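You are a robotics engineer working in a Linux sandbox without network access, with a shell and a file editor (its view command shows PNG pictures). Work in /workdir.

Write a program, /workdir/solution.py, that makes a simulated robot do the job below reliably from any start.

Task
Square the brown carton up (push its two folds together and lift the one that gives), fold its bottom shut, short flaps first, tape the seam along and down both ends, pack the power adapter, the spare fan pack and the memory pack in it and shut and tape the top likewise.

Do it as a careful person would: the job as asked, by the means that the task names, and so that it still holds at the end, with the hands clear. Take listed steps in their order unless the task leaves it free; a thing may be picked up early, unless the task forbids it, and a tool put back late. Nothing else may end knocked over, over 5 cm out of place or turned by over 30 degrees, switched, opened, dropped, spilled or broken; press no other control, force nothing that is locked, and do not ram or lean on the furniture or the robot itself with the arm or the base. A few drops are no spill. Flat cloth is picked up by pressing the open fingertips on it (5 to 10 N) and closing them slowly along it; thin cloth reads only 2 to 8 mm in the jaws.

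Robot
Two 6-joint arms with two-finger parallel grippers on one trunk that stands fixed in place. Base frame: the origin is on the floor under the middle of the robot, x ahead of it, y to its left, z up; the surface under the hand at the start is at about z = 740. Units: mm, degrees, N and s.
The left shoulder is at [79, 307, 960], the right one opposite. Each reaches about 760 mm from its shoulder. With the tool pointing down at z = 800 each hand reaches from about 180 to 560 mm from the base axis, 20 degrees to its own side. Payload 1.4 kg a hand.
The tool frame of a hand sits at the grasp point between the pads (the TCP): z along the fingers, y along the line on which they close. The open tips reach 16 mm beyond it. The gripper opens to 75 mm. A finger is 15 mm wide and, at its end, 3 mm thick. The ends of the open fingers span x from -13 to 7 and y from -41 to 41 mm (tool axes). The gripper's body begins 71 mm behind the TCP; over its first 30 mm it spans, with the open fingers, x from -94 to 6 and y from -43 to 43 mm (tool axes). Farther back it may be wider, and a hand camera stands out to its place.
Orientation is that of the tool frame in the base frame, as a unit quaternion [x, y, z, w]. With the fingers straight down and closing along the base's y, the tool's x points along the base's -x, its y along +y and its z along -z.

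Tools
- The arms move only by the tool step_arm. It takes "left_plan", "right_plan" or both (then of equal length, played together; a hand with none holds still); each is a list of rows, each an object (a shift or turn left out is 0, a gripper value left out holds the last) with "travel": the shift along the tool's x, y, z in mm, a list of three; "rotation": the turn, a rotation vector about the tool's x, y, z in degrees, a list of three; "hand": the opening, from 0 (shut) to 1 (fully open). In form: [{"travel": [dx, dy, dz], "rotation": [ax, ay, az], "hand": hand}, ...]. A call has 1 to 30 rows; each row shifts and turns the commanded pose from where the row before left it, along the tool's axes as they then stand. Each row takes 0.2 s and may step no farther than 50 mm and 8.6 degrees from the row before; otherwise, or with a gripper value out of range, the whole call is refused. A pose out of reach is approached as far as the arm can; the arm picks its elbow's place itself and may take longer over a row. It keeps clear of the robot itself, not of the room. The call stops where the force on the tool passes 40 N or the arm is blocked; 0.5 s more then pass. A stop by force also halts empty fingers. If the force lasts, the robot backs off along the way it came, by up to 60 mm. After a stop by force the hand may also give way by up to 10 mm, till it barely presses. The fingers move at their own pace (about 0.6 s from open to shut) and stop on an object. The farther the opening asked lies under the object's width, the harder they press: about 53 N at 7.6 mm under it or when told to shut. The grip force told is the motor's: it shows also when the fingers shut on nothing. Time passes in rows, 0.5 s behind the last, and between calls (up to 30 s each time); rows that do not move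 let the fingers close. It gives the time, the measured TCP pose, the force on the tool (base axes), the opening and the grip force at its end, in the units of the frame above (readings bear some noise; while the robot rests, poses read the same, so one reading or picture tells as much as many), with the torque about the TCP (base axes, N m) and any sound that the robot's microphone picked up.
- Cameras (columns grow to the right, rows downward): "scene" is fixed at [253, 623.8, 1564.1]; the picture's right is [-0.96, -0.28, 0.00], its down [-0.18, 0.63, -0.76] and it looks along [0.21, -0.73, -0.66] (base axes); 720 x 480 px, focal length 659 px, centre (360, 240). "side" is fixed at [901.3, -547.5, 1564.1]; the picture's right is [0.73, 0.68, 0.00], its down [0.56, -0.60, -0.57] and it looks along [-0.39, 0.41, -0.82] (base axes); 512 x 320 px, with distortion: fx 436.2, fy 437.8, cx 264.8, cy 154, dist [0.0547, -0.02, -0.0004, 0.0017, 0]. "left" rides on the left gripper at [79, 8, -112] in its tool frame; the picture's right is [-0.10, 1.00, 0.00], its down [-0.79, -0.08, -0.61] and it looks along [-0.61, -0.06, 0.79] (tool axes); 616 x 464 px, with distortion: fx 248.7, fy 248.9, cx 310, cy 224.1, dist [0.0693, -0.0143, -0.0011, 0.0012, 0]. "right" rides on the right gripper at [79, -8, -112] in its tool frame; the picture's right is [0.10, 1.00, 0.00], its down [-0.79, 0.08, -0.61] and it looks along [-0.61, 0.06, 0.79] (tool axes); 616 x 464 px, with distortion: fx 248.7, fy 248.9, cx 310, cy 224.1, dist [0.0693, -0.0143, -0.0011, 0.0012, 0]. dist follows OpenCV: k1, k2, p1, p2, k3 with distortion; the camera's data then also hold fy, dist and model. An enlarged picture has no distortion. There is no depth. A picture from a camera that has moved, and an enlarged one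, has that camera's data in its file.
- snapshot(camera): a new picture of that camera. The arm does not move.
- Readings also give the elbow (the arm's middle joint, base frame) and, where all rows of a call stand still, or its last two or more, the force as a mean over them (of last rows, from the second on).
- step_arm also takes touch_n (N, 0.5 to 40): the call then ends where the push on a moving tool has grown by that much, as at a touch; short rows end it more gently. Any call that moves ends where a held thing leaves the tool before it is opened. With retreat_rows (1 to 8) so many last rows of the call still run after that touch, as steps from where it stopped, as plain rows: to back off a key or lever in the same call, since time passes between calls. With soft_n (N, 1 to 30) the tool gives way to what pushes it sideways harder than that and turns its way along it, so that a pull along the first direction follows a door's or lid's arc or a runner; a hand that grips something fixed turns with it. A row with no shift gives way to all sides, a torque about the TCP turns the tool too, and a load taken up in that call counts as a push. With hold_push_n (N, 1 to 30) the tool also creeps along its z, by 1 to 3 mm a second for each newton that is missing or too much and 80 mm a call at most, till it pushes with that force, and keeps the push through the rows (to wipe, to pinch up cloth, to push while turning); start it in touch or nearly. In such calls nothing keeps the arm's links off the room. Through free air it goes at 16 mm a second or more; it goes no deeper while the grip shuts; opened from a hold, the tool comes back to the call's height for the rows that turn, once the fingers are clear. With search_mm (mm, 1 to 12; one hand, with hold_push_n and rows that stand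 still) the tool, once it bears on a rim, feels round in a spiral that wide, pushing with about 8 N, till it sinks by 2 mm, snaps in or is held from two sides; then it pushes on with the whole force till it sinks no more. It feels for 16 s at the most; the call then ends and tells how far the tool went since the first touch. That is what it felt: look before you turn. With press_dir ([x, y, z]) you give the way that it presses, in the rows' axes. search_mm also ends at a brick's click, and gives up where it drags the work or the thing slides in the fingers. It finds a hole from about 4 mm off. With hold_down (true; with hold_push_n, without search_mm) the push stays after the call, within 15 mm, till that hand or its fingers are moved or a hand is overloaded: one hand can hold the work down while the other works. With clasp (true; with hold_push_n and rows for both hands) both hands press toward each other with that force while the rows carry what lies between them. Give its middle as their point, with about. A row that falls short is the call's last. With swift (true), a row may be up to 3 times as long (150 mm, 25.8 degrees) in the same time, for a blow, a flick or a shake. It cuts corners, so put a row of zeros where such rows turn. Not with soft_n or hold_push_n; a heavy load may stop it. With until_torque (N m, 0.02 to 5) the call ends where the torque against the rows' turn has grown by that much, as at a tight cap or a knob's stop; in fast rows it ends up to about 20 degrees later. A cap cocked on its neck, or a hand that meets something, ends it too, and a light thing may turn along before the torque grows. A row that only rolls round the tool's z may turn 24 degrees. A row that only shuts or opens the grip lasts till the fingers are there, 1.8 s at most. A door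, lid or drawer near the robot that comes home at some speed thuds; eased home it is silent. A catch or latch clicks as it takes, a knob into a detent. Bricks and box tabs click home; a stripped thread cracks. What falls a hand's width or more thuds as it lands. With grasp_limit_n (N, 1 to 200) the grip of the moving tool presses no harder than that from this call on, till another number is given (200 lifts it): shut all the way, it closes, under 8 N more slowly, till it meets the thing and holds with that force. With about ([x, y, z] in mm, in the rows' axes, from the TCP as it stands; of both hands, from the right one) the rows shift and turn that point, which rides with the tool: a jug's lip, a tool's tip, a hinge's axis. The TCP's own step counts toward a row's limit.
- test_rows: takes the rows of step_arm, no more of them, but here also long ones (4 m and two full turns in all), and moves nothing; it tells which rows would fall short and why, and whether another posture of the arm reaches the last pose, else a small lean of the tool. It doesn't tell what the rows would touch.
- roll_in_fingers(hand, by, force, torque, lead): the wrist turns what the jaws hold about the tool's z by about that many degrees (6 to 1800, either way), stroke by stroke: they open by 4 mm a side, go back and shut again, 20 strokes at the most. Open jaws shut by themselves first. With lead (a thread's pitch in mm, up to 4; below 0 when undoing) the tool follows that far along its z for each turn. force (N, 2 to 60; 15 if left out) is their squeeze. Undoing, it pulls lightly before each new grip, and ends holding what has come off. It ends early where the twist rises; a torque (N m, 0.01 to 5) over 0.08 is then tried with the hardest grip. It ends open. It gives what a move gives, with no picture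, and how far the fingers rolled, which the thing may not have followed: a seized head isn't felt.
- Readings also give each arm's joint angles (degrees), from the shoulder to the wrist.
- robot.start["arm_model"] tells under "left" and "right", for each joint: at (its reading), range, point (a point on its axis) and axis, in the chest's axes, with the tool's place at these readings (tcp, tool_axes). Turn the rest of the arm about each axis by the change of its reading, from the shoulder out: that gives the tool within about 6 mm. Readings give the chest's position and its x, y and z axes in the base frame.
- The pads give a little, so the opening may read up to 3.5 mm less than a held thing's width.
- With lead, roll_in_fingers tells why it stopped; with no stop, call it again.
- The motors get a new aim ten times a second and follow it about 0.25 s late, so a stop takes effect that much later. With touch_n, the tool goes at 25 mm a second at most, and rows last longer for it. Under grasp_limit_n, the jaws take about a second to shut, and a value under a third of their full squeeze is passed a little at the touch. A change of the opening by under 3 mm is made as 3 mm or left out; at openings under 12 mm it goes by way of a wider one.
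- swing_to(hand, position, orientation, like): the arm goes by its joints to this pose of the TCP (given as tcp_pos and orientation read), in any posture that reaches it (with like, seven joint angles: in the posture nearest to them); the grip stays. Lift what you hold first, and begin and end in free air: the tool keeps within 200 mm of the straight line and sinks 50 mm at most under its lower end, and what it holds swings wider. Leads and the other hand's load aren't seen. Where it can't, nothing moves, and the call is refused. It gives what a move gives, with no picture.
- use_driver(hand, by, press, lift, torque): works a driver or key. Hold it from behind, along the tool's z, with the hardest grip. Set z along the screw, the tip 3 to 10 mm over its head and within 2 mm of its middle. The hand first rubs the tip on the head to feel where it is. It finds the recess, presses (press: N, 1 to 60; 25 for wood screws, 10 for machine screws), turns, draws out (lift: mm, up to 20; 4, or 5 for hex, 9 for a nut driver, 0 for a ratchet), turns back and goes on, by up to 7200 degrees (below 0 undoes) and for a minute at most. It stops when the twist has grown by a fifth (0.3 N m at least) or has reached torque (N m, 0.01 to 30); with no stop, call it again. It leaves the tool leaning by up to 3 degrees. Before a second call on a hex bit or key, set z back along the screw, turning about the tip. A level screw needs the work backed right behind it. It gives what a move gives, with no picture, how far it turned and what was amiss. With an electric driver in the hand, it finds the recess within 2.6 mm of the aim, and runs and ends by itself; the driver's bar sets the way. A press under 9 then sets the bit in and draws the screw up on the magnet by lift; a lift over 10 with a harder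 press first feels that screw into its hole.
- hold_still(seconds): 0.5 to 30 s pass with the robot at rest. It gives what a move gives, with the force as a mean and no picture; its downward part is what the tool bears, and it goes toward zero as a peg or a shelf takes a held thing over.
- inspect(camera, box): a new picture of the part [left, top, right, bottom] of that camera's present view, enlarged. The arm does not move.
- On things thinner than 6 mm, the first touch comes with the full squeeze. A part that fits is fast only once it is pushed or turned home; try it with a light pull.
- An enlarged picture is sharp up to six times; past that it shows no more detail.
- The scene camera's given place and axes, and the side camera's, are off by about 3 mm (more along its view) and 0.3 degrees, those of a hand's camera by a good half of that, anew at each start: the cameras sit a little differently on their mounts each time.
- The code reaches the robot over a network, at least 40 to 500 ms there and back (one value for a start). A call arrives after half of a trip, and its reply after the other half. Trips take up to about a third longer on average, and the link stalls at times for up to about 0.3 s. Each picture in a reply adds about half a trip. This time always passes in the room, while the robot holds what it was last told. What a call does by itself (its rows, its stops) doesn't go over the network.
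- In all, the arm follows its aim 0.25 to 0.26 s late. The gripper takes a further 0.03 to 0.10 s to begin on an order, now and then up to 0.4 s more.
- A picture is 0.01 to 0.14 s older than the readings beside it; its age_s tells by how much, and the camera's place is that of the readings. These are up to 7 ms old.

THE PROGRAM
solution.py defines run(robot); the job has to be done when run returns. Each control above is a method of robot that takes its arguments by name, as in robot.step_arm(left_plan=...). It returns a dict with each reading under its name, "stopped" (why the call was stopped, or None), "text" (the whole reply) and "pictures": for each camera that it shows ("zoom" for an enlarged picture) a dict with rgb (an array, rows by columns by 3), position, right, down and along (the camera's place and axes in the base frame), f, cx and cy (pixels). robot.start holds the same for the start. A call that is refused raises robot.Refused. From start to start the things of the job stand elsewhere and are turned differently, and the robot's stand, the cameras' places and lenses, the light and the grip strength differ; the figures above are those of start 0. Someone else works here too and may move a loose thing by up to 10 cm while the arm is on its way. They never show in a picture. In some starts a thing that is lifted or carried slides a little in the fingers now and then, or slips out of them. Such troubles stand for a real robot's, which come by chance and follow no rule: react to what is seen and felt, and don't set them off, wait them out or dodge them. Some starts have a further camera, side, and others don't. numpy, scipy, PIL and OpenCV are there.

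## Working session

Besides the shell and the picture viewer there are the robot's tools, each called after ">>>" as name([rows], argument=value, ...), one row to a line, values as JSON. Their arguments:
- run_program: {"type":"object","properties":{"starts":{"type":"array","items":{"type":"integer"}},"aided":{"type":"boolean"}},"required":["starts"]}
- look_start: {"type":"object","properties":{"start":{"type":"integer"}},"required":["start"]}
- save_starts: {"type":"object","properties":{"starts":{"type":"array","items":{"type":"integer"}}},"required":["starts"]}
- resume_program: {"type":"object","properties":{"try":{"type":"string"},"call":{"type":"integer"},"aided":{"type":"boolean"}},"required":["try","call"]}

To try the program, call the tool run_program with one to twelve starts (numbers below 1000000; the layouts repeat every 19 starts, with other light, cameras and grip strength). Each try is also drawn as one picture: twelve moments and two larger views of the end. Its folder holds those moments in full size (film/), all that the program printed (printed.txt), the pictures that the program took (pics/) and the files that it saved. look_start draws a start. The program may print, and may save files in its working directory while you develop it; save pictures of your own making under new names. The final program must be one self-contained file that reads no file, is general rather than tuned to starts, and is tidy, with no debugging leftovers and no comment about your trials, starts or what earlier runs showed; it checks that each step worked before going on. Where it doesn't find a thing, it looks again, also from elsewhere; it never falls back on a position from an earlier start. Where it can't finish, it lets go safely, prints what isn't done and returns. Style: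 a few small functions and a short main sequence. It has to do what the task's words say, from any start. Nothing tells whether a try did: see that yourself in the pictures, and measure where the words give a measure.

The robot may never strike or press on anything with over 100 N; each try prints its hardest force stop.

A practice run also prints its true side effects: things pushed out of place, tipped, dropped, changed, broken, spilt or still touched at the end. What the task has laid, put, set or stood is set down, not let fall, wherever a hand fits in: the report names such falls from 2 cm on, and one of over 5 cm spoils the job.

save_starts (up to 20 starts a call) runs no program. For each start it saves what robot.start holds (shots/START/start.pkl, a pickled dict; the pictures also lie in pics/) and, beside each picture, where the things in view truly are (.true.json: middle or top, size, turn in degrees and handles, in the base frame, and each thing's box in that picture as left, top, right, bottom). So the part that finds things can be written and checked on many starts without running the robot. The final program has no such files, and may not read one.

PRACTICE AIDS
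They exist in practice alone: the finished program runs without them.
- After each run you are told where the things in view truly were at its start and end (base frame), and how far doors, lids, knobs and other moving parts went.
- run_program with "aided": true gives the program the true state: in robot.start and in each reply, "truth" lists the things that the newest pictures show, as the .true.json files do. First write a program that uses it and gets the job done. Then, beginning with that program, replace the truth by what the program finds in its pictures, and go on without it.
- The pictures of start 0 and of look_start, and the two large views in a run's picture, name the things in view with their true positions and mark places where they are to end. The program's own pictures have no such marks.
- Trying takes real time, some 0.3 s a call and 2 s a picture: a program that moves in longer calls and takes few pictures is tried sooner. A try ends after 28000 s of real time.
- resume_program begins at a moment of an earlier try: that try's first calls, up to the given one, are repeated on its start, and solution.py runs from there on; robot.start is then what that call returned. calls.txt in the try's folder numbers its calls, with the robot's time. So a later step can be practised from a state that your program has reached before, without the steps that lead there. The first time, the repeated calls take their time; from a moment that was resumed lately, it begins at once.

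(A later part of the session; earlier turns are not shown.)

```bash
cd /workdir && wc -l src/*.py dev/*.py | tail -50 && cat src/a_geo.py src/b_rig.py
```

```text
    40 dev/e18.py
    34 dev/e19.py
    11 dev/e2.py
    39 dev/e20.py
    34 dev/e21.py
    34 dev/e22.py
    14 dev/e23.py
    24 dev/e24.py
    25 dev/e25.py
    15 dev/e26.py
    13 dev/e27.py
     9 dev/e28.py
     9 dev/e29.py
    22 dev/e3.py
    24 dev/e30.py
    13 dev/e31.py
    10 dev/e32.py
    33 dev/e33.py
    23 dev/e34.py
    20 dev/e35.py
    25 dev/e4.py
    33 dev/e5.py
    21 dev/e6.py
    26 dev/e7.py
    16 dev/e8.py
    23 dev/e9.py
    37 dev/fake.py
    29 dev/geom.py
    55 dev/gunx.py
    13 dev/layouts.py
    30 dev/lib.py
    71 dev/motion.py
    54 dev/plan.py
    22 dev/replay.py
     8 dev/t.py
    21 dev/t10.py
    39 dev/t2.py
    44 dev/t3.py
    43 dev/t4.py
    16 dev/t5.py
    13 dev/t6.py
    12 dev/t7.py
    17 dev/t8.py
    29 dev/t9.py
    14 dev/t_ik.py
   157 dev/vis.py
     8 dev/x1.py
     9 dev/x2.py
    24 dev/x3.py
  3563 total
"""Squares a flat carton up, shuts and tapes its bottom, packs three things in it, and shuts and tapes its top.

Lengths are in mm, angles in degrees, forces in N. A pose is a 4 x 4 matrix in the base frame.
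The carton's frame has X along the seam toward the robot's left, Y toward the front wall and Z toward the flaps in work.
"""
import collections
import heapq
import itertools
import math

import cv2
import numpy as np
from scipy.spatial.distance import cdist
from scipy.spatial.transform import Rotation


class Trouble(Exception):
    """A step did not work."""


# ---------------------------------------------------------------- geometry

X, Y, Z = np.eye(3)
CORNERS = np.array(list(itertools.product((-1.0, 1.0), repeat=3)))


def sin(degrees):
    return np.sin(np.radians(degrees))


def cos(degrees):
    return np.cos(np.radians(degrees))


def angle(y, x):
    return np.degrees(np.arctan2(y, x))


def unit(v):
    return np.asarray(v, float) / np.linalg.norm(v)


def rot(axis, degrees):
    """Rotation about an axis; a stack of them for an array of angles."""
    K = np.cross(np.eye(3), unit(axis))
    a = np.asarray(degrees, float)[..., None, None]
    return np.eye(3) + sin(a) * K + (1 - cos(a)) * (K @ K)


def rotvec(R):
    return Rotation.from_matrix(R).as_rotvec(degrees=True)


def from_rotvec(v):
    return Rotation.from_rotvec(np.array(v, float), degrees=True).as_matrix()


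def pose(p=(0, 0, 0), R=np.eye(3)):
    T = np.zeros(np.broadcast_shapes(np.shape(p)[:-1], R.shape[:-2]) + (4, 4))
    T[..., :3, :3], T[..., :3, 3], T[..., 3, 3] = R, p, 1
    return T


def flat_pose(x, y, z, yaw):
    return pose(np.stack(np.broadcast_arrays(x, y, z), -1), rot(Z, yaw))


def heading(T):
    return angle(T[1, 0], T[0, 0])


def raised(T, height):
    return pose((0, 0, height)) @ T


def inv(T):
    return np.linalg.inv(T)


def apply(T, points):
    points = np.asarray(points, float)
    if points.ndim == 1:
        return T[..., :3, :3] @ points + T[..., :3, 3]
    return points @ np.swapaxes(T[..., :3, :3], -1, -2) + T[..., None, :3, 3]


def between(A, B, t):
    return pose(A[:3, 3] + t * (B[:3, 3] - A[:3, 3]), A[:3, :3] @ from_rotvec(t * rotvec(A[:3, :3].T @ B[:3, :3])))


def nudged(T, change):
    """T, shifted by change[:3] and turned about its own origin by change[3:6]."""
    return pose(T[:3, 3] + change[:3], from_rotvec(change[3:6]) @ T[:3, :3])


def nudge_between(A, B):
    return np.r_[B[:3, 3] - A[:3, 3], rotvec(B[:3, :3] @ A[:3, :3].T)]


def aim(z, x):
    """Tool axes with the fingers along z and the camera's side as near to x as may be."""
    z = unit(z)
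    x = unit(np.asarray(x, float) - z * np.dot(x, z))
    return np.column_stack([x, np.cross(z, x), z])


def tip_at(p, R):
    """Tool pose that puts the finger tips at p."""
    return pose(p, R) @ pose((0, 0, -16))


def block(low, high):
    return np.where(CORNERS < 0, low, high).astype(float)


def drum(x, y, radius, low, high, sides=24):
    a = np.arange(sides) * 360 / sides
    return np.array([(x + radius * cos(b), y + radius * sin(b), z) for b in a for z in (low, high)])


def box_around(T, points):
    """The box with the axes of T that holds these points of T's frame: its pose and half its size."""
    low, high = np.min(points, 0), np.max(points, 0)
    return T @ pose((low + high) / 2), (high - low) / 2


def box_gap(points, box):
    """Distance of points from a box, below zero inside it."""
    d = np.abs(apply(inv(box[0]), points)) - box[1]
    return np.linalg.norm(np.maximum(d, 0), axis=-1) + np.minimum(d.max(-1), 0)


# ---------------------------------------------------------------- the arms

SIDE = {'left': 1.0, 'right': -1.0}
OTHER = {'left': 'right', 'right': 'left'}
LIMITS = np.array([[-148, 173], [-88, 118], [24, 175], [-88, 88], [2, 178], [-118, 118]], float)
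STIFFNESS = np.array([80e3, 80e3, 80e3, 10e3, 10e3, 10e3])
LEVERS = np.array([7, 7, 6, 4, 3, 2])
NUDGES = np.array(list(itertools.product(range(-60, 61, 5), range(-60, 61, 5), range(-60, 61, 10))))
DOWN = aim(-Z, -X)
BEAM = block((-130, -480, 780), (160, 480, 850))
POLE = block((-110, -60, 780), (50, 60, 1700))


def mount(hand):
    return np.array([60, 300 * SIDE[hand], 960])


def link_frames(hand, q):
    """Frames of the arm's links, from the shoulder to the tool, at joint angles q."""
    s, q = -SIDE[hand], np.moveaxis(q, -1, 0)
    T, frames = pose(mount(hand), rot(Z, s * q[0])), []
    for shift, axis, turn in (((20, 0, 0), Y, q[1]), ((0, 0, 264), Y, q[2]), ((-60, 0, 245), Y, q[3]),
                              ((0, 0, 74), X, s * (q[4] - 90)), ((0, 0, 35.3), Z, s * q[5]), ((44, 0, 131), Z, 0)):
        T = T @ pose(shift, rot(axis, turn))
        frames.append(T)
    return frames


def joints_for(hand, T):
    """Elbow-up joint angles for tool poses. Beyond the arm's length the elbow's angle falls below its limit."""
    s = -SIDE[hand]
    w = np.moveaxis(apply(T, (-44, 0, -166.3)) - mount(hand), -1, 0)
    yaw = angle(w[1], w[0])
    R = rot(Z, -yaw) @ T[..., :3, :3]
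    swing = -np.degrees(np.arcsin(np.clip(R[..., 1, 2], -1, 1)))
    pitch = (angle(R[..., 0, 2], R[..., 2, 2]) + 45) % 360 - 45
    r, z = np.hypot(w[0], w[1]) - 20 - 74 * sin(pitch), w[2] - 74 * cos(pitch)
    upper, fore = 264.0, math.hypot(60, 245)
    reach = (r * r + z * z - upper ** 2 - fore ** 2) / (2 * upper * fore)
    bend = np.degrees(np.arccos(np.clip(reach, -1, 1))) - 100 * np.maximum(reach - 1, 0)
    shoulder = angle(r, z) - angle(fore * sin(bend), upper + fore * cos(bend))
    elbow = bend + angle(60, 245)
    return np.stack([s * yaw, shoulder, elbow, pitch - shoulder - elbow, s * swing + 90, s * angle(R[..., 1, 0], R[..., 1, 1])], -1)


def joint_margin(q):
    return np.minimum(q - LIMITS[:, 0], LIMITS[:, 1] - q).min(-1)


def joint_torques(hand, q, point, force, torque=0.0):
    """Torques (N mm) at the joints from a force at a point of the tool."""
    s, f = -SIDE[hand], link_frames(hand, q)
    axes = [s * Z, f[0][:3, 1], f[1][:3, 1], f[2][:3, 1], s * f[3][:3, 0], s * f[4][:3, 2]]
    origins = [mount(hand)] + [T[:3, 3] for T in f[:5]]
    return np.array([a @ (np.cross(point - o, force) + torque) for a, o in zip(axes, origins)])


def hand_parts(hand, width):
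    """Corners of the convex parts of a hand in its tool frame: the fingers, the body and the camera."""
    w = width / 2
    finger = np.array([(-4, w, 16), (4, w, 16), (-4, w + 3, 16), (4, w + 3, 16), (-16, w, -5), (-16, w + 6, -5), (6, w + 8, -5),
                       (-45, w + 8, -30), (6, w + 15, -30), (-84, w, -64), (-84, w + 12, -64), (6, w, -64), (6, w + 26, -62)])
    camera = np.array([79, 8 * SIDE[hand], -112]) + 17 * CORNERS
    return [finger, finger * (1, -1, 1), block((-94, -48, -101), (6, 48, -66)), camera]


def arm_balls(hand, q, width, load=np.zeros((0, 3))):
    """Middles and radii of balls that cover the arm from the elbow on, with what the hand holds."""
    f = link_frames(hand, q)
    skin = np.vstack(hand_parts(hand, width) + [load, [(-44, y, z) for y in (-48, 48) for z in (-66, -101)], [(-94, 0, -85), (35, 0, -120)]])
    groups = ((f[5], skin, 0), (f[5], [(-44, 0, -125), (-44, 0, -165)], 38), (f[2], [(0, 0, 74), (0, 0, 37), (0, 0, 0)], 48),
              (f[1], [(-60, 0, z) for z in range(0, 220, 50)], 42))
    return np.concatenate([apply(T, p) for T, p, _ in groups], -2), np.concatenate([[r] * len(p) for _, p, r in groups])


# ---------------------------------------------------------------- moving

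class Arm:
    """One arm. Its poses are true ones: the errors of its readings, as far as the pictures have shown them, are taken off.

    The errors are the offsets of its joints (6), the lean (2) and shift (3) of its foot, and the seat of its camera (6)."""

    SPREAD = (0.6, 0.7, 0.6, 2.5, 1.2, 2.5, 0.4, 0.5, 3, 3, 3, 1.5, 1.5, 1.5, 0.2, 0.2, 0.2)
    PLAY = np.r_[0.15, 0.15, 0.15, 0.3, 0.3, 0.6, np.zeros(11)]

    def __init__(self, cell, name):
        self.cell, self.name = cell, name
        self.errors = np.r_[0, 1.0, 0.4, 0, 0, 0, 0, -1.1, np.zeros(9)]
        self.foot = self.foot_for(self.errors)
        self.held, self.hold = None, None
        self.follow_reading()

    def foot_for(self, errors):
        home, lean = pose((340, 280 * SIDE[self.name], 960), DOWN), pose(R=from_rotvec((errors[6], errors[7], 0)))
        bent = lean @ link_frames(self.name, joints_for(self.name, home) + errors[:6])[-1]
        return pose(errors[8:11] + home[:3, 3] - bent[:3, 3]) @ lean

    def correct(self, change):
        self.errors = self.errors + change
        self.foot = self.foot_for(self.errors)

    def camera(self, given, errors):
        """True pose of the hand's camera, from the one given with its picture."""
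        tool = self.foot_for(errors) @ link_frames(self.name, self.q + errors[:6])[-1]
        return tool @ nudged(inv(self.reading) @ given, errors[11:])

    def joints(self, T):
        return joints_for(self.name, inv(self.foot) @ T) - self.errors[:6]

    def tool(self, q):
        return self.foot @ link_frames(self.name, q + self.errors[:6])[-1]

    @property
    def reading(self):
        last = self.cell.last
        return pose(last[self.name + '_tcp_pos'], Rotation.from_quat(last[self.name + '_orientation']).as_matrix())

    @property
    def q(self):
        return joints_for(self.name, self.reading)

    @property
    def place(self):
        return self.tool(self.q)

    @property
    def aim(self):
        return self.tool(self.order)

    @property
    def tip(self):
        return apply(self.place, (0, 0, 16))

    @property
    def width(self):
        return self.cell.last[self.name + '_gripper_width']

    @property
    def force(self):
        return np.array(self.cell.last[self.name + '_wrist_force'])

    @property
    def other(self):
        return self.cell.arms[OTHER[self.name]]

    def give(self, q, force, point):
        """How far the soft joints give way to a force at a point of the tool."""
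        at = apply(link_frames(self.name, q)[-1], point)
        return np.degrees(joint_torques(self.name, q, at, np.asarray(force, float)) / STIFFNESS)

    def sag(self, q):
        if self.held is None:
            return np.zeros(6)
        return self.give(q, -self.held.weight * Z, apply(inv(self.hold), self.held.middle))

    def pushing(self, T, force, point=(0, 0, 0)):
        """The aim with which the tool, held up at T, pushes with this force."""
        q = self.joints(T)
        return self.tool(q + self.give(q, force, point))

    def follow_reading(self):
        self.sent, self.order = self.reading, self.q + self.sag(self.q)

    def rows(self, path, width):
        if joint_margin(path).min() < 0:
            raise Trouble(f'the {self.name} hand cannot reach its aim')
        rows = []
        for q in path:
            T = link_frames(self.name, q - self.sag(q))[-1]
            step = inv(self.sent) @ T
            rows.append({'travel': step[:3, 3].tolist(), 'rotation': rotvec(step[:3, :3]).tolist()})
            self.sent, self.order = T, q
        if width is not None:
            rows[0]['hand'] = float(np.clip(width / 75, 0, 1))
        return rows

    def move(self, *poses, width=None, **options):
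        return self.cell.move({self: poses}, widths={self: width}, **options)

    def stay(self, rows=3, width=None, **options):
        return self.cell.play({self: np.tile(self.order, (rows, 1))}, {self: width}, **options)

    def go(self, T, width=None):
        """Go to T by a free way."""
        self.cell.play({self: paced(self, route(self, self.joints(T)))}, {self: width})

    def settle(self, T, tolerance=1.5):
        """Make up for the joints' friction in free air."""
        for _ in range(3):
            miss = T[:3, 3] - self.place[:3, 3]
            if not tolerance < np.linalg.norm(miss) < 15:
                break
            self.move(pose(0.8 * miss) @ self.aim)

    def hold_down(self, force):
        self.stay(15, hold_push_n=force, press_dir=(self.reading[:3, :3].T @ -Z).tolist(), hold_down=True)

    def lift_off(self, *poses):
        """Leave a hold_down. The robot has shifted the aim by itself; the force tells by how much."""
        wrench = np.r_[self.force, 1000 * np.array(self.cell.last[self.name + '_torque'])]
        self.order = self.q - np.degrees(joint_torques(self.name, self.q, self.reading[:3, 3], wrench[:3], wrench[3:]) / STIFFNESS)
        self.sent = link_frames(self.name, self.order)[-1]
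        self.move(*poses)
        self.follow_reading()

    def balls(self, q, width=None):
        load = np.zeros((0, 3)) if self.held is None else apply(inv(self.hold), self.held.skin())
        middles, radii = arm_balls(self.name, q + self.errors[:6], self.width if width is None else width, load)
        return apply(self.foot, middles), radii

    def clearance(self, q, width=None, boxes=None):
        """Least distance from things, from the other arm and from its own upper arm, at these joint angles."""
        middles, radii = self.balls(q, width)
        others, their_radii = self.other.balls(self.other.q)
        gaps = [box_gap(middles, box) for box in (self.cell.obstacles() if boxes is None else boxes)]
        gaps.append((cdist(middles.reshape(-1, 3), others) - their_radii - 15).min(1).reshape(middles.shape[:-1]))
        upper = apply(link_frames(self.name, q)[0], [(0, 0, z) for z in range(-50, 151, 50)])
        gaps.append(np.linalg.norm(middles[..., None, :] - upper[..., None, :, :], axis=-1).min(-1) - 52)
        return (np.min(gaps, 0) - radii).min(-1)

    def eased(self, T, point=(0, 0, 16), margin=12.0):
        """T, turned about a point of the tool as little as the reach asks."""
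        if joint_margin(self.joints(T)) >= margin:
            return T
        choices = pose(apply(T, point), from_rotvec(NUDGES) @ T[:3, :3]) @ pose(-np.asarray(point, float))
        return choices[np.argmin(np.linalg.norm(NUDGES, axis=1) + 10 * np.maximum(margin - joint_margin(self.joints(choices)), 0))]


def route(arm, goal):
    """Corners of a way through the joint angles that keeps clear of things; an A* search that tests its edges late."""
    ends = np.array([arm.order, goal])
    lifted = [raised(T, up) @ pose((0, 0, -back)) for T in arm.tool(ends) for up, back in ((60, 0), (130, 0), (0, 70), (70, 70))]
    dice = arm.cell.dice
    spots = ends[0] + dice.random((500, 1)) * (goal - ends[0]) + dice.normal(size=(500, 6)) * (20, 25, 30, 30, 25, 30)
    spots = np.vstack([arm.joints(np.array(lifted)), spots])
    spots = spots[joint_margin(spots) > 3]
    boxes = arm.cell.obstacles()
    spots = np.vstack([ends, spots[arm.clearance(spots, boxes=boxes) > 30][:70]])
    length, end_gaps = cdist(spots * LEVERS, spots * LEVERS), arm.clearance(ends, boxes=boxes)

    def lack(a, b):
        q = np.linspace(spots[a], spots[b], int(length[a, b] / 15) + 2)
        needed = np.minimum(28, (end_gaps - 2 + 0.15 * cdist(q * LEVERS, ends * LEVERS)).min(1))
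        return np.maximum(needed - arm.clearance(q, boxes=boxes), 0).max()

    queue, done = [(0.0, 0.0, (0,), True)], set()
    while True:
        _, cost, way, tested = heapq.heappop(queue)
        if way[-1] in done:
            continue
        if not tested:
            cost += 40 * lack(*way[-2:])
            heapq.heappush(queue, (cost + length[way[-1], 1], cost, way, True))
        elif way[-1] != 1:
            done.add(way[-1])
            for k, leg in enumerate(length[way[-1]] + 20):
                heapq.heappush(queue, (cost + leg + length[k, 1], cost + leg, way + (k,), False))
        elif max(map(lack, way, way[1:])) > 20:
            raise Trouble(f'the {arm.name} hand has no free way')
        else:
            return spots[list(way)]


def paced(arm, corners):
    """Joint angles, row by row, along a way, with a short halt at each corner."""
    path = []
    for a, b in zip(corners, corners[1:]):
        share = np.linspace(0, 1, 40)
        T = arm.tool(a + share[:, None] * (b - a))
        rows = np.r_[0, np.cumsum(rows_between(T[:-1], T[1:], *((32, 7) if arm.held is None else (20, 4.5))))]
        path += [a + s * (b - a) for s in np.interp(np.linspace(0, rows[-1], int(rows[-1]) + 2)[1:], rows, share)] + [b]


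def rows_between(A, B, step, turn):
    gap = inv(A) @ B
    return np.maximum(np.linalg.norm(gap[..., :3, 3], axis=-1) / step, np.linalg.norm(rotvec(gap[..., :3, :3]), axis=-1) / turn)
```

```bash
cd /workdir && cat src/d_cell.py src/e_look.py
```

```text
# ---------------------------------------------------------------- the work cell

TOP = 748.0
FOUND = np.array([20, 20, 0.7, 0.4, 0.4, 10])
ROLLER = np.array([141.5, -50.5, 0])
BOARD_SHAPE = [block((-180, y, -1), (180, y + 220, 0)) for y in (-440, -220, 0, 220)]
GUN_SHAPE = [drum(36, 9, 54, -24, 24), block((-152, -29, -16), (-30, -6, 16)), drum(*ROLLER[:2], 12, -24, 24, 8)]
PACKS = (('fan pack', blue_colours, (85, 56, 26)), ('power adapter', black_colours, (108, 46, 30)), ('memory pack', green_colours, (92, 44, 20)))


class Cell:
    """The robot and the things before it."""

    def __init__(self, robot):
        self.robot, self.last, self.heard, self.gun_home = robot, robot.start, '', None
        self.dice = np.random.default_rng(0)
        self.arms = {name: Arm(self, name) for name in SIDE}
        self.left, self.right, self.scene = self.arms['left'], self.arms['right'], SceneCamera()
        self.board = Thing(self, 'board', board_colours, BOARD_SHAPE, range(-12, 13, 4))
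        self.carton = Carton(self)
        self.gun = Thing(self, 'tape gun', gun_colours, GUN_SHAPE, range(0, 360, 12), 5.2, (20, -5, -3))
        self.packs = [Thing(self, name, colours, [CORNERS * size / 2], range(0, 180, 15), 1.0) for name, colours, size in PACKS]
        self.belief = Belief()
        for eye in (self.left, self.right, self.scene):
            self.belief.reset(eye, eye.SPREAD)
        for thing in [self.board, self.carton, self.gun] + self.packs:
            self.belief.reset(thing, np.r_[FOUND, np.full(len(thing.values), 2.0)])

    def play(self, paths, widths, **options):
        """Run equally long paths of joint angles, one set a row. Returns False if a touch that was asked for ended them."""
        for first in range(0, len(next(iter(paths.values()))), 30):
            plans = {arm.name + '_plan': arm.rows(path[first:first + 30], widths.get(arm)) for arm, path in paths.items()}
            self.last = self.robot.step_arm(**plans, **options)
            self.heard += ''.join(line for line in self.last['text'].splitlines() if 'heard' in line)
            short = [arm for arm in paths if f'{arm.name} hand out of reach' in self.last['text']]
            for arm in self.arms.values() if self.last['stopped'] else short:
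                arm.follow_reading()
            if self.last['stopped'] and 'touch_n' in options:
                return False
            if self.last['stopped'] or short:
                raise Trouble(f'a move was stopped: {self.last["stopped"] or "out of reach"}')
        return True

    def move(self, goals, step=30.0, turn=7.0, widths=None, **options):
        """Move one or both hands straight through the poses given for them."""
        paths = {arm: [arm.aim] for arm in goals}
        for poses in zip(*goals.values()):
            legs = [(path, path[-1], T) for path, T in zip(paths.values(), poses)]
            rows = int(max(rows_between(A, B, step, turn) for _, A, B in legs)) + 1
            for path, A, B in legs:
                path += [between(A, B, (k + 1) / rows) for k in range(rows)]
        return self.play({arm: arm.joints(np.array(path[1:])) for arm, path in paths.items()}, widths or {}, **options)

    def loose_things(self):
        held = [arm.held for arm in self.arms.values()]
        return [thing for thing in [self.carton, self.gun] + self.packs if thing.place is not None and thing not in held]

    def obstacles(self, but=()):
        """Boxes round the table, the robot's stand, the card that leans behind the board, and the things."""
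        boxes = [box_around(np.eye(4), points) for points in (block((-500, -2000, 0), (2000, 2000, TOP)), BEAM, POLE)]
        if self.board.place is not None:
            boxes.append(box_around(self.board.place @ pose((197, 0, 0), rot(Y, 24)), block((0, -600, -50), (300, 600, 380))))
        return boxes + [thing.box() for thing in self.loose_things() if thing not in but]

    def on_board(self, points, margin):
        if self.board.place is None:
            return np.ones(np.shape(points)[:-1], bool)
        return (np.abs(apply(inv(self.board.place), points)[..., :2]) < (180 - margin, 440 - margin)).all(-1)

    def view(self, eye):
        self.last = {**self.last, **self.robot.snapshot(camera=eye.name)}
        return self.prepared(eye, self.last['pictures'][eye.name])

    def prepared(self, eye, picture):
        """The view of a picture, with the robot marked in it and the board's colour taken from it."""
        view = View(eye, picture)
        view.hide(BEAM, 2)
        for arm in self.arms.values():
            view.hide_arm(arm)
            if arm.held is not None:
                arm.held.place = arm.place @ inv(arm.hold)
        view.inside = view.free
        return view

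    def single_out(self, view, thing):
        view.free = view.inside.copy()
        for other in [self.carton, self.gun] + self.packs:
            if other is not thing and other.place is not None:
                view.hide(apply(other.place, other.skin()), 3)
        if self.board.place is not None:
            spots = np.stack(np.meshgrid(np.arange(-160, 161, 16), np.arange(-420, 421, 20), 0), -1)[:, :, 0]
            pixels = view.project(apply(self.board.place, spots))
            colours = sample(view.rgb, pixels)[sample(view.free, pixels) > 0.99]
            if len(colours) > 10:
                view.ground = commonest(colours)

    def see(self, view, thing, near=None, reach=160):
        """Measure a thing in a view, and search round about if it is not where it was believed.

        Returns how far off the thing may still be, as seen from that camera: without bound if it was not seen."""
        self.single_out(view, thing)
        guesses = [(thing.place, thing.values)] + thing.guesses
        best = self.belief.best_fit(view, thing, guesses) if thing.place is not None else None
        if best is None and reach:
            before = self.belief.covariance.copy()
            self.belief.loosen(thing, FOUND)
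            best = self.belief.best_fit(view, thing, [(T, values) for place, values in guesses
                                                      for T in likely_places(view, thing, place if near is None else near, values, reach)])
            if best is None:
                self.belief.covariance = before
        if best is None:
            return math.inf
        (fit, thing.place, thing.values), thing.guesses = best, []
        self.belief.update(view, thing, fit)
        x, y, *_, yaw = np.diag(fit.covariance)[:6]
        return math.sqrt(x + y + yaw * (thing.radius / 57) ** 2)


# ---------------------------------------------------------------- looking for things

TURNS = np.array([rot(Z, way) @ rot(Y, lean) @ rot(Z, roll - way) @ DOWN for lean in range(0, 76, 15)
                  for way in np.linspace(0, 360, 1 + lean // 3, endpoint=False) for roll in range(0, 360, 20)])
SIGHT = unit((-0.22, 0, 1))
LYING = np.array([[0, 0, -1.0], [1, 0, 0], [0, -1, 0]])
SURE = 4.0
PUSHED = (8, 8, 0.5, 0.3, 0.3, 4)


def viewpoint(arm, thing, target, distance, tried=(), along=None):
    """Joint angles from which the hand's camera has a free view of the target: near by, but unlike those tried."""
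    T = pose(target, TURNS) @ pose(-distance * SIGHT - (79, 0, -112))
    q = arm.joints(T)
    T, q = T[joint_margin(q) > 8], q[joint_margin(q) > 8]
    eyes = apply(T, (79, 0, -112))
    rays = np.linspace(eyes, target, 10)[:-1]
    others, radii = arm.other.balls(arm.other.q)
    gaps = [(cdist(rays.reshape(-1, 3), others) - radii - 40).min(1).reshape(rays.shape[:-1])]
    gaps += [box_gap(rays, box) - 15 for box in arm.cell.obstacles(but=[thing])[1:]]
    cost = np.linalg.norm((q - arm.order) * LEVERS, axis=1) + 30 * np.maximum(-np.min(gaps, (0, 1)), 0)
    cost += 100 * np.maximum(35 - arm.clearance(q), 0)
    cost += 2500 * (1 - (target - eyes) / distance @ unit(-Z if along is None else along))
    for earlier in tried:
        cost += 15 * np.maximum(80 - np.linalg.norm((q - earlier) * (1, 1, 1, 1, 1.5, 0.6), axis=1), 0)
    if len(q) == 0:
        raise Trouble(f'the {arm.name} hand cannot get a view of the {thing.name}')
    return q[cost.argmin()]


def lying_at(thing, x, y, yaw=0.0):
    return flat_pose(x, y, TOP + (29 if thing is thing.cell.gun else thing.skin()[:, 2].max()), yaw)


def find(arm, thing, distance=260, along=None, sure=SURE):
    """Look with a hand's camera, from one place after another, till the thing's place is known well."""
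    cell, tried = arm.cell, []
    cell.belief.loosen(thing, PUSHED)
    spots = itertools.cycle(SIDE[arm.name] * np.array([(70, 320, 0), (-40, 300, 0), (0, 0, 0), (0, -250, 0)]))
    for attempt in range(8):
        near, away = thing.place, distance + 20 * attempt
        if near is None or (attempt > 3 and thing is not cell.carton):
            near, away = lying_at(thing, *apply(cell.board.place, next(spots))[:2]), 420
        tried.append(viewpoint(arm, thing, near[:3, 3], away, tried, along))
        arm.go(arm.tool(tried[-1]))
        view = cell.view(arm)
        doubt = cell.see(view, thing, near, 280)
        spot_packs(cell, view, near)
        if doubt < sure:
            return
        if attempt % 2:
            cell.see(cell.view(cell.scene), thing, near, 450)
    raise Trouble(f'the {thing.name} is not found')


def spot_packs(cell, view, near):
    """Search a view for the packs whose places are not known."""
    for pack in cell.packs:
        if pack.place is None:
            cell.see(view, pack, lying_at(pack, *near[:2, 3]), 480)


def glance(thing, *eyes):
    """Measure a thing anew with cameras that stay where they are. Tells whether one of them saw it."""
    cell = thing.cell
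    cell.belief.loosen(thing, PUSHED)
    return min(cell.see(cell.view(eye), thing) for eye in eyes) < 2.5 * SURE


def approach(thing, width, goals):
    """Bring hands to the places that goals() gives by a thing, and follow the thing if it has been moved meanwhile."""
    cell = thing.cell
    for _ in range(4):
        before, arms = apply(thing.place, thing.skin()), goals()
        for arm, T in arms.items():
            arm.go(T, width)
        if not glance(thing, cell.scene, *arms):
            find(next(iter(arms)), thing)
        elif np.linalg.norm(apply(thing.place, thing.skin()) - before, axis=1).max() < 15:
            return
    raise Trouble(f'the {thing.name} is not seen from near by')


def rest(arm, width=None):
    arm.go(pose((290, 400 * SIDE[arm.name], 990), rot(Z, 20 * SIDE[arm.name]) @ DOWN), width)


def find_flat_carton(cell):
    """Search the table before the robot with the scene camera, then with the hands' cameras."""
    near, tried = pose((450, -150, TOP + 6), LYING), []
    view = cell.prepared(cell.scene, cell.last['pictures']['scene'])
    for arm in (cell.right, cell.left) * 3:
        if cell.see(view, cell.carton, near, 350) < 10:
            return
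        tried.append(viewpoint(arm, cell.carton, near[:3, 3], 420, tried))
        arm.go(arm.tool(tried[-1]))
        view = cell.view(arm)
        if cell.see(view, cell.carton, near, 350) > 10:
            rest(arm)
            view = cell.view(cell.scene)
    raise Trouble('the carton is not found')


def calibrate(arm, looks=4):
    """Look at the flat carton from many sides, which shows the errors of the arm's readings."""
    cell, tried, seen = arm.cell, [], 0
    while seen < looks:
        if len(tried) > 2 * looks:
            raise Trouble(f'the {arm.name} camera does not see the carton')
        tried.append(viewpoint(arm, cell.carton, cell.carton.place[:3, 3], 340, tried, (0.3, -0.3 * SIDE[arm.name], -1)))
        arm.go(arm.tool(tried[-1]))
        view = cell.view(arm)
        seen += cell.see(view, cell.carton) < SURE
        cell.see(view, cell.board)
        spot_packs(cell, view, cell.board.place)


def survey(cell):
    find_flat_carton(cell)
    cell.board.place = flat_pose(*cell.carton.place[:2, 3], TOP, 0)
    cell.belief.reset(cell.board, (40, 40, 0.5, 0.1, 0.1, 4))
    for arm in (cell.left, cell.right):
        rest(arm)
    view = cell.view(cell.scene)
    cell.see(view, cell.board)
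    cell.see(view, cell.gun, lying_at(cell.gun, *cell.board.place[:2, 3]), 480)
    spot_packs(cell, view, cell.board.place)
    for arm, things in ((cell.right, [cell.gun]), (cell.left, cell.packs)):
        calibrate(arm)
        for thing in things:
            find(arm, thing, 300, sure=1.5 * SURE)
        rest(arm)
```

```bash
cd /workdir && cat src/f_square.py src/g_flaps.py
```

```text
# ---------------------------------------------------------------- squaring the carton and standing it up

STANDING, UPRIGHT = TOP + 121, TOP + 47


def touch(arm, frame, R, point, force=(0, 0, 0)):
    """The aim with which the finger tips push with a force at a point. The tool's axes R, point and force are in a frame."""
    return arm.pushing(arm.eased(frame @ tip_at(point, R)), frame[:3, :3] @ force, (0, 0, 12))


def under(carton):
    """Level frame on the board under the middle of the wall on which the carton lies; y runs to the left along that wall."""
    skew = carton.values[0]
    x, y, _ = apply(carton.place, (75 * sin(skew), 75 * cos(skew), 0))
    return flat_pose(x, y, TOP, heading(carton.place) - 90)


def expect_skews(carton, wall, *skews):
    guesses = [(wall @ pose((0, 0, 3.5), LYING) @ pose((-75 * sin(s), -75 * cos(s), 0)), np.r_[s, np.zeros(8)]) for s in skews]
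    carton.expect(np.r_[8, 12, 3, 0.4, 0.4, 4, 8, np.full(8, 2.0)], *guesses)


def at_left_fold(arm, wall, off, height, force=(0, 0, 0)):
    """The left finger at its fold. Leaning so, with its tip on the board, it meets the fold at the height of the crease."""
    return touch(arm, wall, aim((0.22, -sin(33), -cos(33)), -X), (-5, 112.5 + off, 1.5 + height), force)


def at_right_fold(arm, wall, lean, opened, force=(0, 0), off=0.0, lift=0.0):
    """The right finger's flank at its fold, when the wall below that fold has risen by this angle."""
    slope, depth = max(opened, 90), np.interp(opened, (2, 45), (8.5, 15))
    point = np.array([-5, -110 - 150 * cos(opened), 3.5 + 150 * sin(opened) + lift])
    point += depth * np.array([0, cos(slope), -sin(slope)]) - (4 + off) * np.array([0, sin(slope), cos(slope)])
    return touch(arm, wall, aim((0.15, sin(lean), -cos(lean)), -X), point, (0, *force))


def push_folds(cell, lean, force):
    """The left finger stands at the left fold; the right one pushes the right fold toward it and lifts it as it gives.

    Returns the frame under the carton, or None if the folds did not give."""
    left, right, carton = cell.left, cell.right, cell.carton
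    start = max(90 - carton.values[0], 2)
    approach(carton, 0, lambda: {left: at_left_fold(left, under(carton), 20, 70),
                                 right: at_right_fold(right, under(carton), lean, start, off=20, lift=70)})
    wall = under(carton)
    expect_skews(carton, wall, 0, 15, 30, 55, 88)

    def push(*stages, off=0, lift=0):
        cell.move({left: [at_left_fold(left, wall, off, lift, (0, -0.75 * f, -min(3 + 0.35 * f, 9))) for _, f in stages],
                   right: [at_right_fold(right, wall, lean, a, (f, -2 * (a < 3)), off, lift) for a, f in stages]}, step=8)
    push((start, 0), off=14)
    if start < 20:
        push((start, 4), (start, 9), *[(max(a, start), force) for a in (5, 12, 24)], (35, 0.7 * force), (45, 0.4 * force))
        if np.linalg.norm(left.tip - right.tip) > 360:
            push((20, 6), (2, 5), (2, 0))
            push((2, 0), off=15, lift=60)
            return None
    else:
        push((start, 4), (start + 10, 6))
    push(*[(max(a, start + 10), 2) for a in (60, 80, 100)])
    left.move(at_left_fold(left, wall, 5, 8), at_left_fold(left, wall, 130, 130), step=20)
    return wall


def on_top(arm, wall, opened, force=(0, 0, 0), lift=0.0):
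    """The finger on the upper wall, when the walls under it stand at this angle to the board."""
    return touch(arm, wall, aim((0.25, -0.25, -1), -X), (0, 35 - 150 * cos(opened), 7 + 150 * sin(opened) + lift), force)


def overbend(cell, wall, start, furthest):
    """Draw the upper wall past square, since the creases spring back, and let it come back slowly."""
    left, right, way = cell.left, cell.right, np.sign(furthest - start)
    left.go(on_top(left, wall, start, lift=60))
    left.move(on_top(left, wall, start, lift=10), on_top(left, wall, start, (0, way, -5)), step=10)
    right.move(pose((0, -70, 50)) @ right.aim)
    left.move(*[on_top(left, wall, a, (0, 2 * way, -6)) for a in np.linspace(start, furthest, 6)], step=8)
    left.stay(6)
    left.move(*[on_top(left, wall, a, (0, 0, -3)) for a in np.linspace(furthest, 91, 6)], on_top(left, wall, 91, lift=40), step=8)


def square(cell):
    carton, furthest = cell.carton, 136.0
    for lean, force in ((3, 22), (0, 25), (6, 25), (-3, 26), (3, 27), (8, 27), (0, 27)):
        skew = carton.values[0]
        if abs(skew) < 4:
            return
        if skew > 18:
            wall, start = push_folds(cell, lean, force), 100
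        else:
            rest(cell.right)
            wall, start = under(carton), 90 - skew
            furthest = min(furthest + skew, 142) if skew > 0 else 75 + skew
            expect_skews(carton, wall, 0, 15, 30, 55, 88)
        if wall is not None:
            overbend(cell, wall, start, furthest)
        rest(cell.right)
        find(cell.left, carton, 340, (1, -0.4, -1), 0.7 * SURE)
    raise Trouble('the carton does not stay square')


def station(cell):
    """Where the carton is to stand while it is shut and taped: on the board and within easy reach of both hands."""
    x, y, _ = cell.board.place[:3, 3]
    ahead, aside = max(x - 470, 0), np.clip(-290 - y, 0, 45)
    return flat_pose(400 + ahead - 0.4 * aside, -130 + 0.55 * ahead - aside, STANDING, 120)


def flap_grip(arm, carton, goal):
    """The easiest hold on the upper flap of the lying carton, the hand's place before that flap, and its place once it has bent it up."""
    def grip(slant, bend):
        hold, hinge = tip_at((0, -76.7, 88), aim(-cos(slant) * Z - sin(slant) * X, X - Z)), pose((0, -76.7, 45.5))
        bent = carton.place @ hinge @ pose(R=rot(X, bend)) @ inv(hinge) @ hold
        return hold, pose(carton.place[:3, :3] @ (45, 0, 72) - 10 * Z) @ bent, bent

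    def ease(grip):
        hold, before, bent = grip
        way = [before, bent, between(raised(bent, 80), raised(goal @ hold, 50), 0.5), goal @ hold]
        return min(joint_margin(arm.joints(np.array(way))).min(), 12) - 0.3 * angle(-bent[2, 2], 1) - 0.1 * abs(angle(-hold[0, 2], -hold[2, 2]) - 52)
    return max((grip(slant, bend) for slant in range(20, 71, 8) for bend in (20, 27, 35, 45)), key=ease)


def stand_up(cell):
    """Lift the carton by its upper flap and stand it at the station with its bottom upward."""
    arm, carton, goal = cell.left, cell.carton, station(cell)
    approach(carton, 60, lambda: {arm: flap_grip(arm, carton, goal)[1]})
    hold, _, bent = flap_grip(arm, carton, goal)
    arm.move(raised(bent, -15), step=12)
    arm.move(bent, width=0, step=4, grasp_limit_n=40)
    arm.stay(4)
    hanging = bent @ inv(hold)
    hanging[2, 3] = TOP + 195
    guesses = [(place, np.r_[skew, carton.values[1:]]) for place in (goal, carton.place) for skew in (2, 15, 30)]
    carton.expect(np.r_[8, 8, 0.7, 0.6, 0.6, 5, 6, np.full(8, 4.0)], *guesses)
    arm.move(*[between(hanging, raised(goal, 60), t) @ hold for t in np.linspace(0, 1, 5)], step=12, turn=4)
    arm.move(raised(goal, -1) @ hold, step=6)
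    arm.stay(4, 40)
    arm.move(goal @ pose((45, 0, 72)) @ hold, step=15)
    find(arm, carton, 380, (0.6, -0.6, -1))
    if carton.place[2, 2] < 0.9:
        raise Trouble('the carton does not stand')


# ---------------------------------------------------------------- shutting the flaps

def at(arm, R, point, force=(0, 0, 0)):
    """As touch, in the carton's frame."""
    carton = arm.cell.carton
    return touch(arm, carton.place, R, point + X * point[1] * sin(carton.values[0]), force)


def expect_flaps(carton, *choices):
    """After work on the upper flaps: their angles are near one of these sets, and the carton may have slid."""
    guesses = [(carton.place, np.r_[carton.values[0], flaps, carton.values[5:]]) for flaps in (*choices, carton.values[1:5])]
    carton.expect(np.r_[6, 6, 0.7, 0.6, 0.6, 3, 3, np.full(4, 10.0), np.full(4, 2.0)], *guesses)


def wedge(arm, R, out, fold, along, slope=41, inset=22, lean=22):
    """The aim that holds a flap at an angle by a steep push on its edge, which does not shift the light carton.

    out is the way that the flap's wall faces; slope is that of the finger's flank, inset how far the tip lies past the edge."""
    hinge, spring = (111.75 * out + 41.5 * Z, 240) if out[0] else (76.7 * out + 45.5 * Z, 420)
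    flank, lean = max(fold, slope), np.clip(90 - fold, 0, lean)
    point = hinge + 76 * (Z * cos(fold) - out * sin(fold)) + along * np.abs(np.cross(out, Z))
    point += inset * (out * sin(flank) - Z * cos(flank)) + 4 * (out * cos(flank) + Z * sin(flank))
    force = spring * np.clip(0.4 + fold / 25, 0, 1) / ((76 if fold < slope else 76 - inset) * max(sin(fold + lean), 0.3))
    return at(arm, R, point, -force * (out * sin(lean) + Z * cos(lean)))


def fold_short(cell, out):
    arm, R = cell.right, aim(0.47 * out + (0, -0.05, -1), Y)
    approach(cell.carton, 0, lambda: {arm: at(arm, R, 130 * out + (0, 15, 165))})
    arm.move(at(arm, R, 132 * out + (0, 15, 105)), step=15)
    arm.move(*[wedge(arm, R, out, fold, 15) for fold in np.arange(0, 91, 7.5)], step=8)
    arm.move(wedge(arm, R, out, 70, 15), at(arm, R, 100 * out + (0, 15, 100)), at(arm, R, 105 * out + (0, 15, 160)), step=15)


def crease_left_flap(cell):
    """Push the left flap down into the carton and pinch it against its wall, so that it springs back no further than level."""
    arm, R = cell.right, aim(-Z, Y)

    def jaws(x, z, force=0):
        return at(arm, R, (x, 22, z), (0, 0, -force))
    approach(cell.carton, 75, lambda: {arm: jaws(125, 160)})
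    arm.move(jaws(125, 105), step=15)
    arm.move(jaws(120, 90), jaws(102, 72, 2), jaws(98, 58, 3), jaws(96, 45, 4), jaws(96, 5, 4), step=8)
    for width in (45, 10):
        arm.move(*[jaws(116 - width / 2, 3, 4)] * 4, step=4, width=width, grasp_limit_n=30)
    arm.move(*[jaws(96, 10)] * 3, step=8, width=75)
    arm.move(jaws(96, 50), jaws(100, 155), step=12)


def fold_long(cell, out):
    """The left finger folds a long flap down and stays on it. Returns the poses by which it leaves."""
    arm, R = cell.left, aim(0.45 * out + (-0.8, 0, -0.42), -Z)
    folds = [wedge(arm, R, out, fold, 55, 58, 20, 16) for fold in np.arange(0, 91, 7.5)]
    arm.go(at(arm, R, 97 * out + (65, 0, 165)), 0)
    arm.move(at(arm, R, 99 * out + (55, 0, 125)), step=15)
    arm.move(*folds, step=8)
    return folds[8], at(arm, R, 50 * out + (55, 0, 115)), at(arm, R, 40 * out + (100, 0, 155))


def shut_flaps(cell):
    """Fold the short flaps, then the long ones over them. These stay ajar till they are taped."""
    left, right, carton = cell.left, cell.right, cell.carton
    rest(left)
    fold_short(cell, X)
    expect_flaps(carton, (50, *carton.values[2:5]))
    crease_left_flap(cell)
    expect_flaps(carton, (90, *carton.values[2:5]))
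    fold_short(cell, -X)
    expect_flaps(carton, (90, 50, *carton.values[3:5]))
    find(left, carton, 400, (0.3, -0.8, -1))
    R = aim((0, -0.3, -1), Y)
    approach(carton, 0, lambda: {right: at(right, R, (-95, -22, 160))})
    right.move(at(right, R, (-95, -22, 110)), step=15)
    right.move(*[wedge(right, R, -X, fold, -22, 0, 18) for fold in (40, 60, 80, 95)], step=8)
    leaving = fold_long(cell, Y)
    right.move(at(right, R, (-60, -22, 160)))
    left.move(*leaving, step=10)
    expect_flaps(carton, (90, 85, 50, carton.values[4]))
    find(right, carton, 380, (0.3, 0.8, -1))
    left.move(*fold_long(cell, -Y), step=10)
    expect_flaps(carton, (90, 85, 55, 50))
    find(right, carton, 380, (0.3, 0.8, -1))
```

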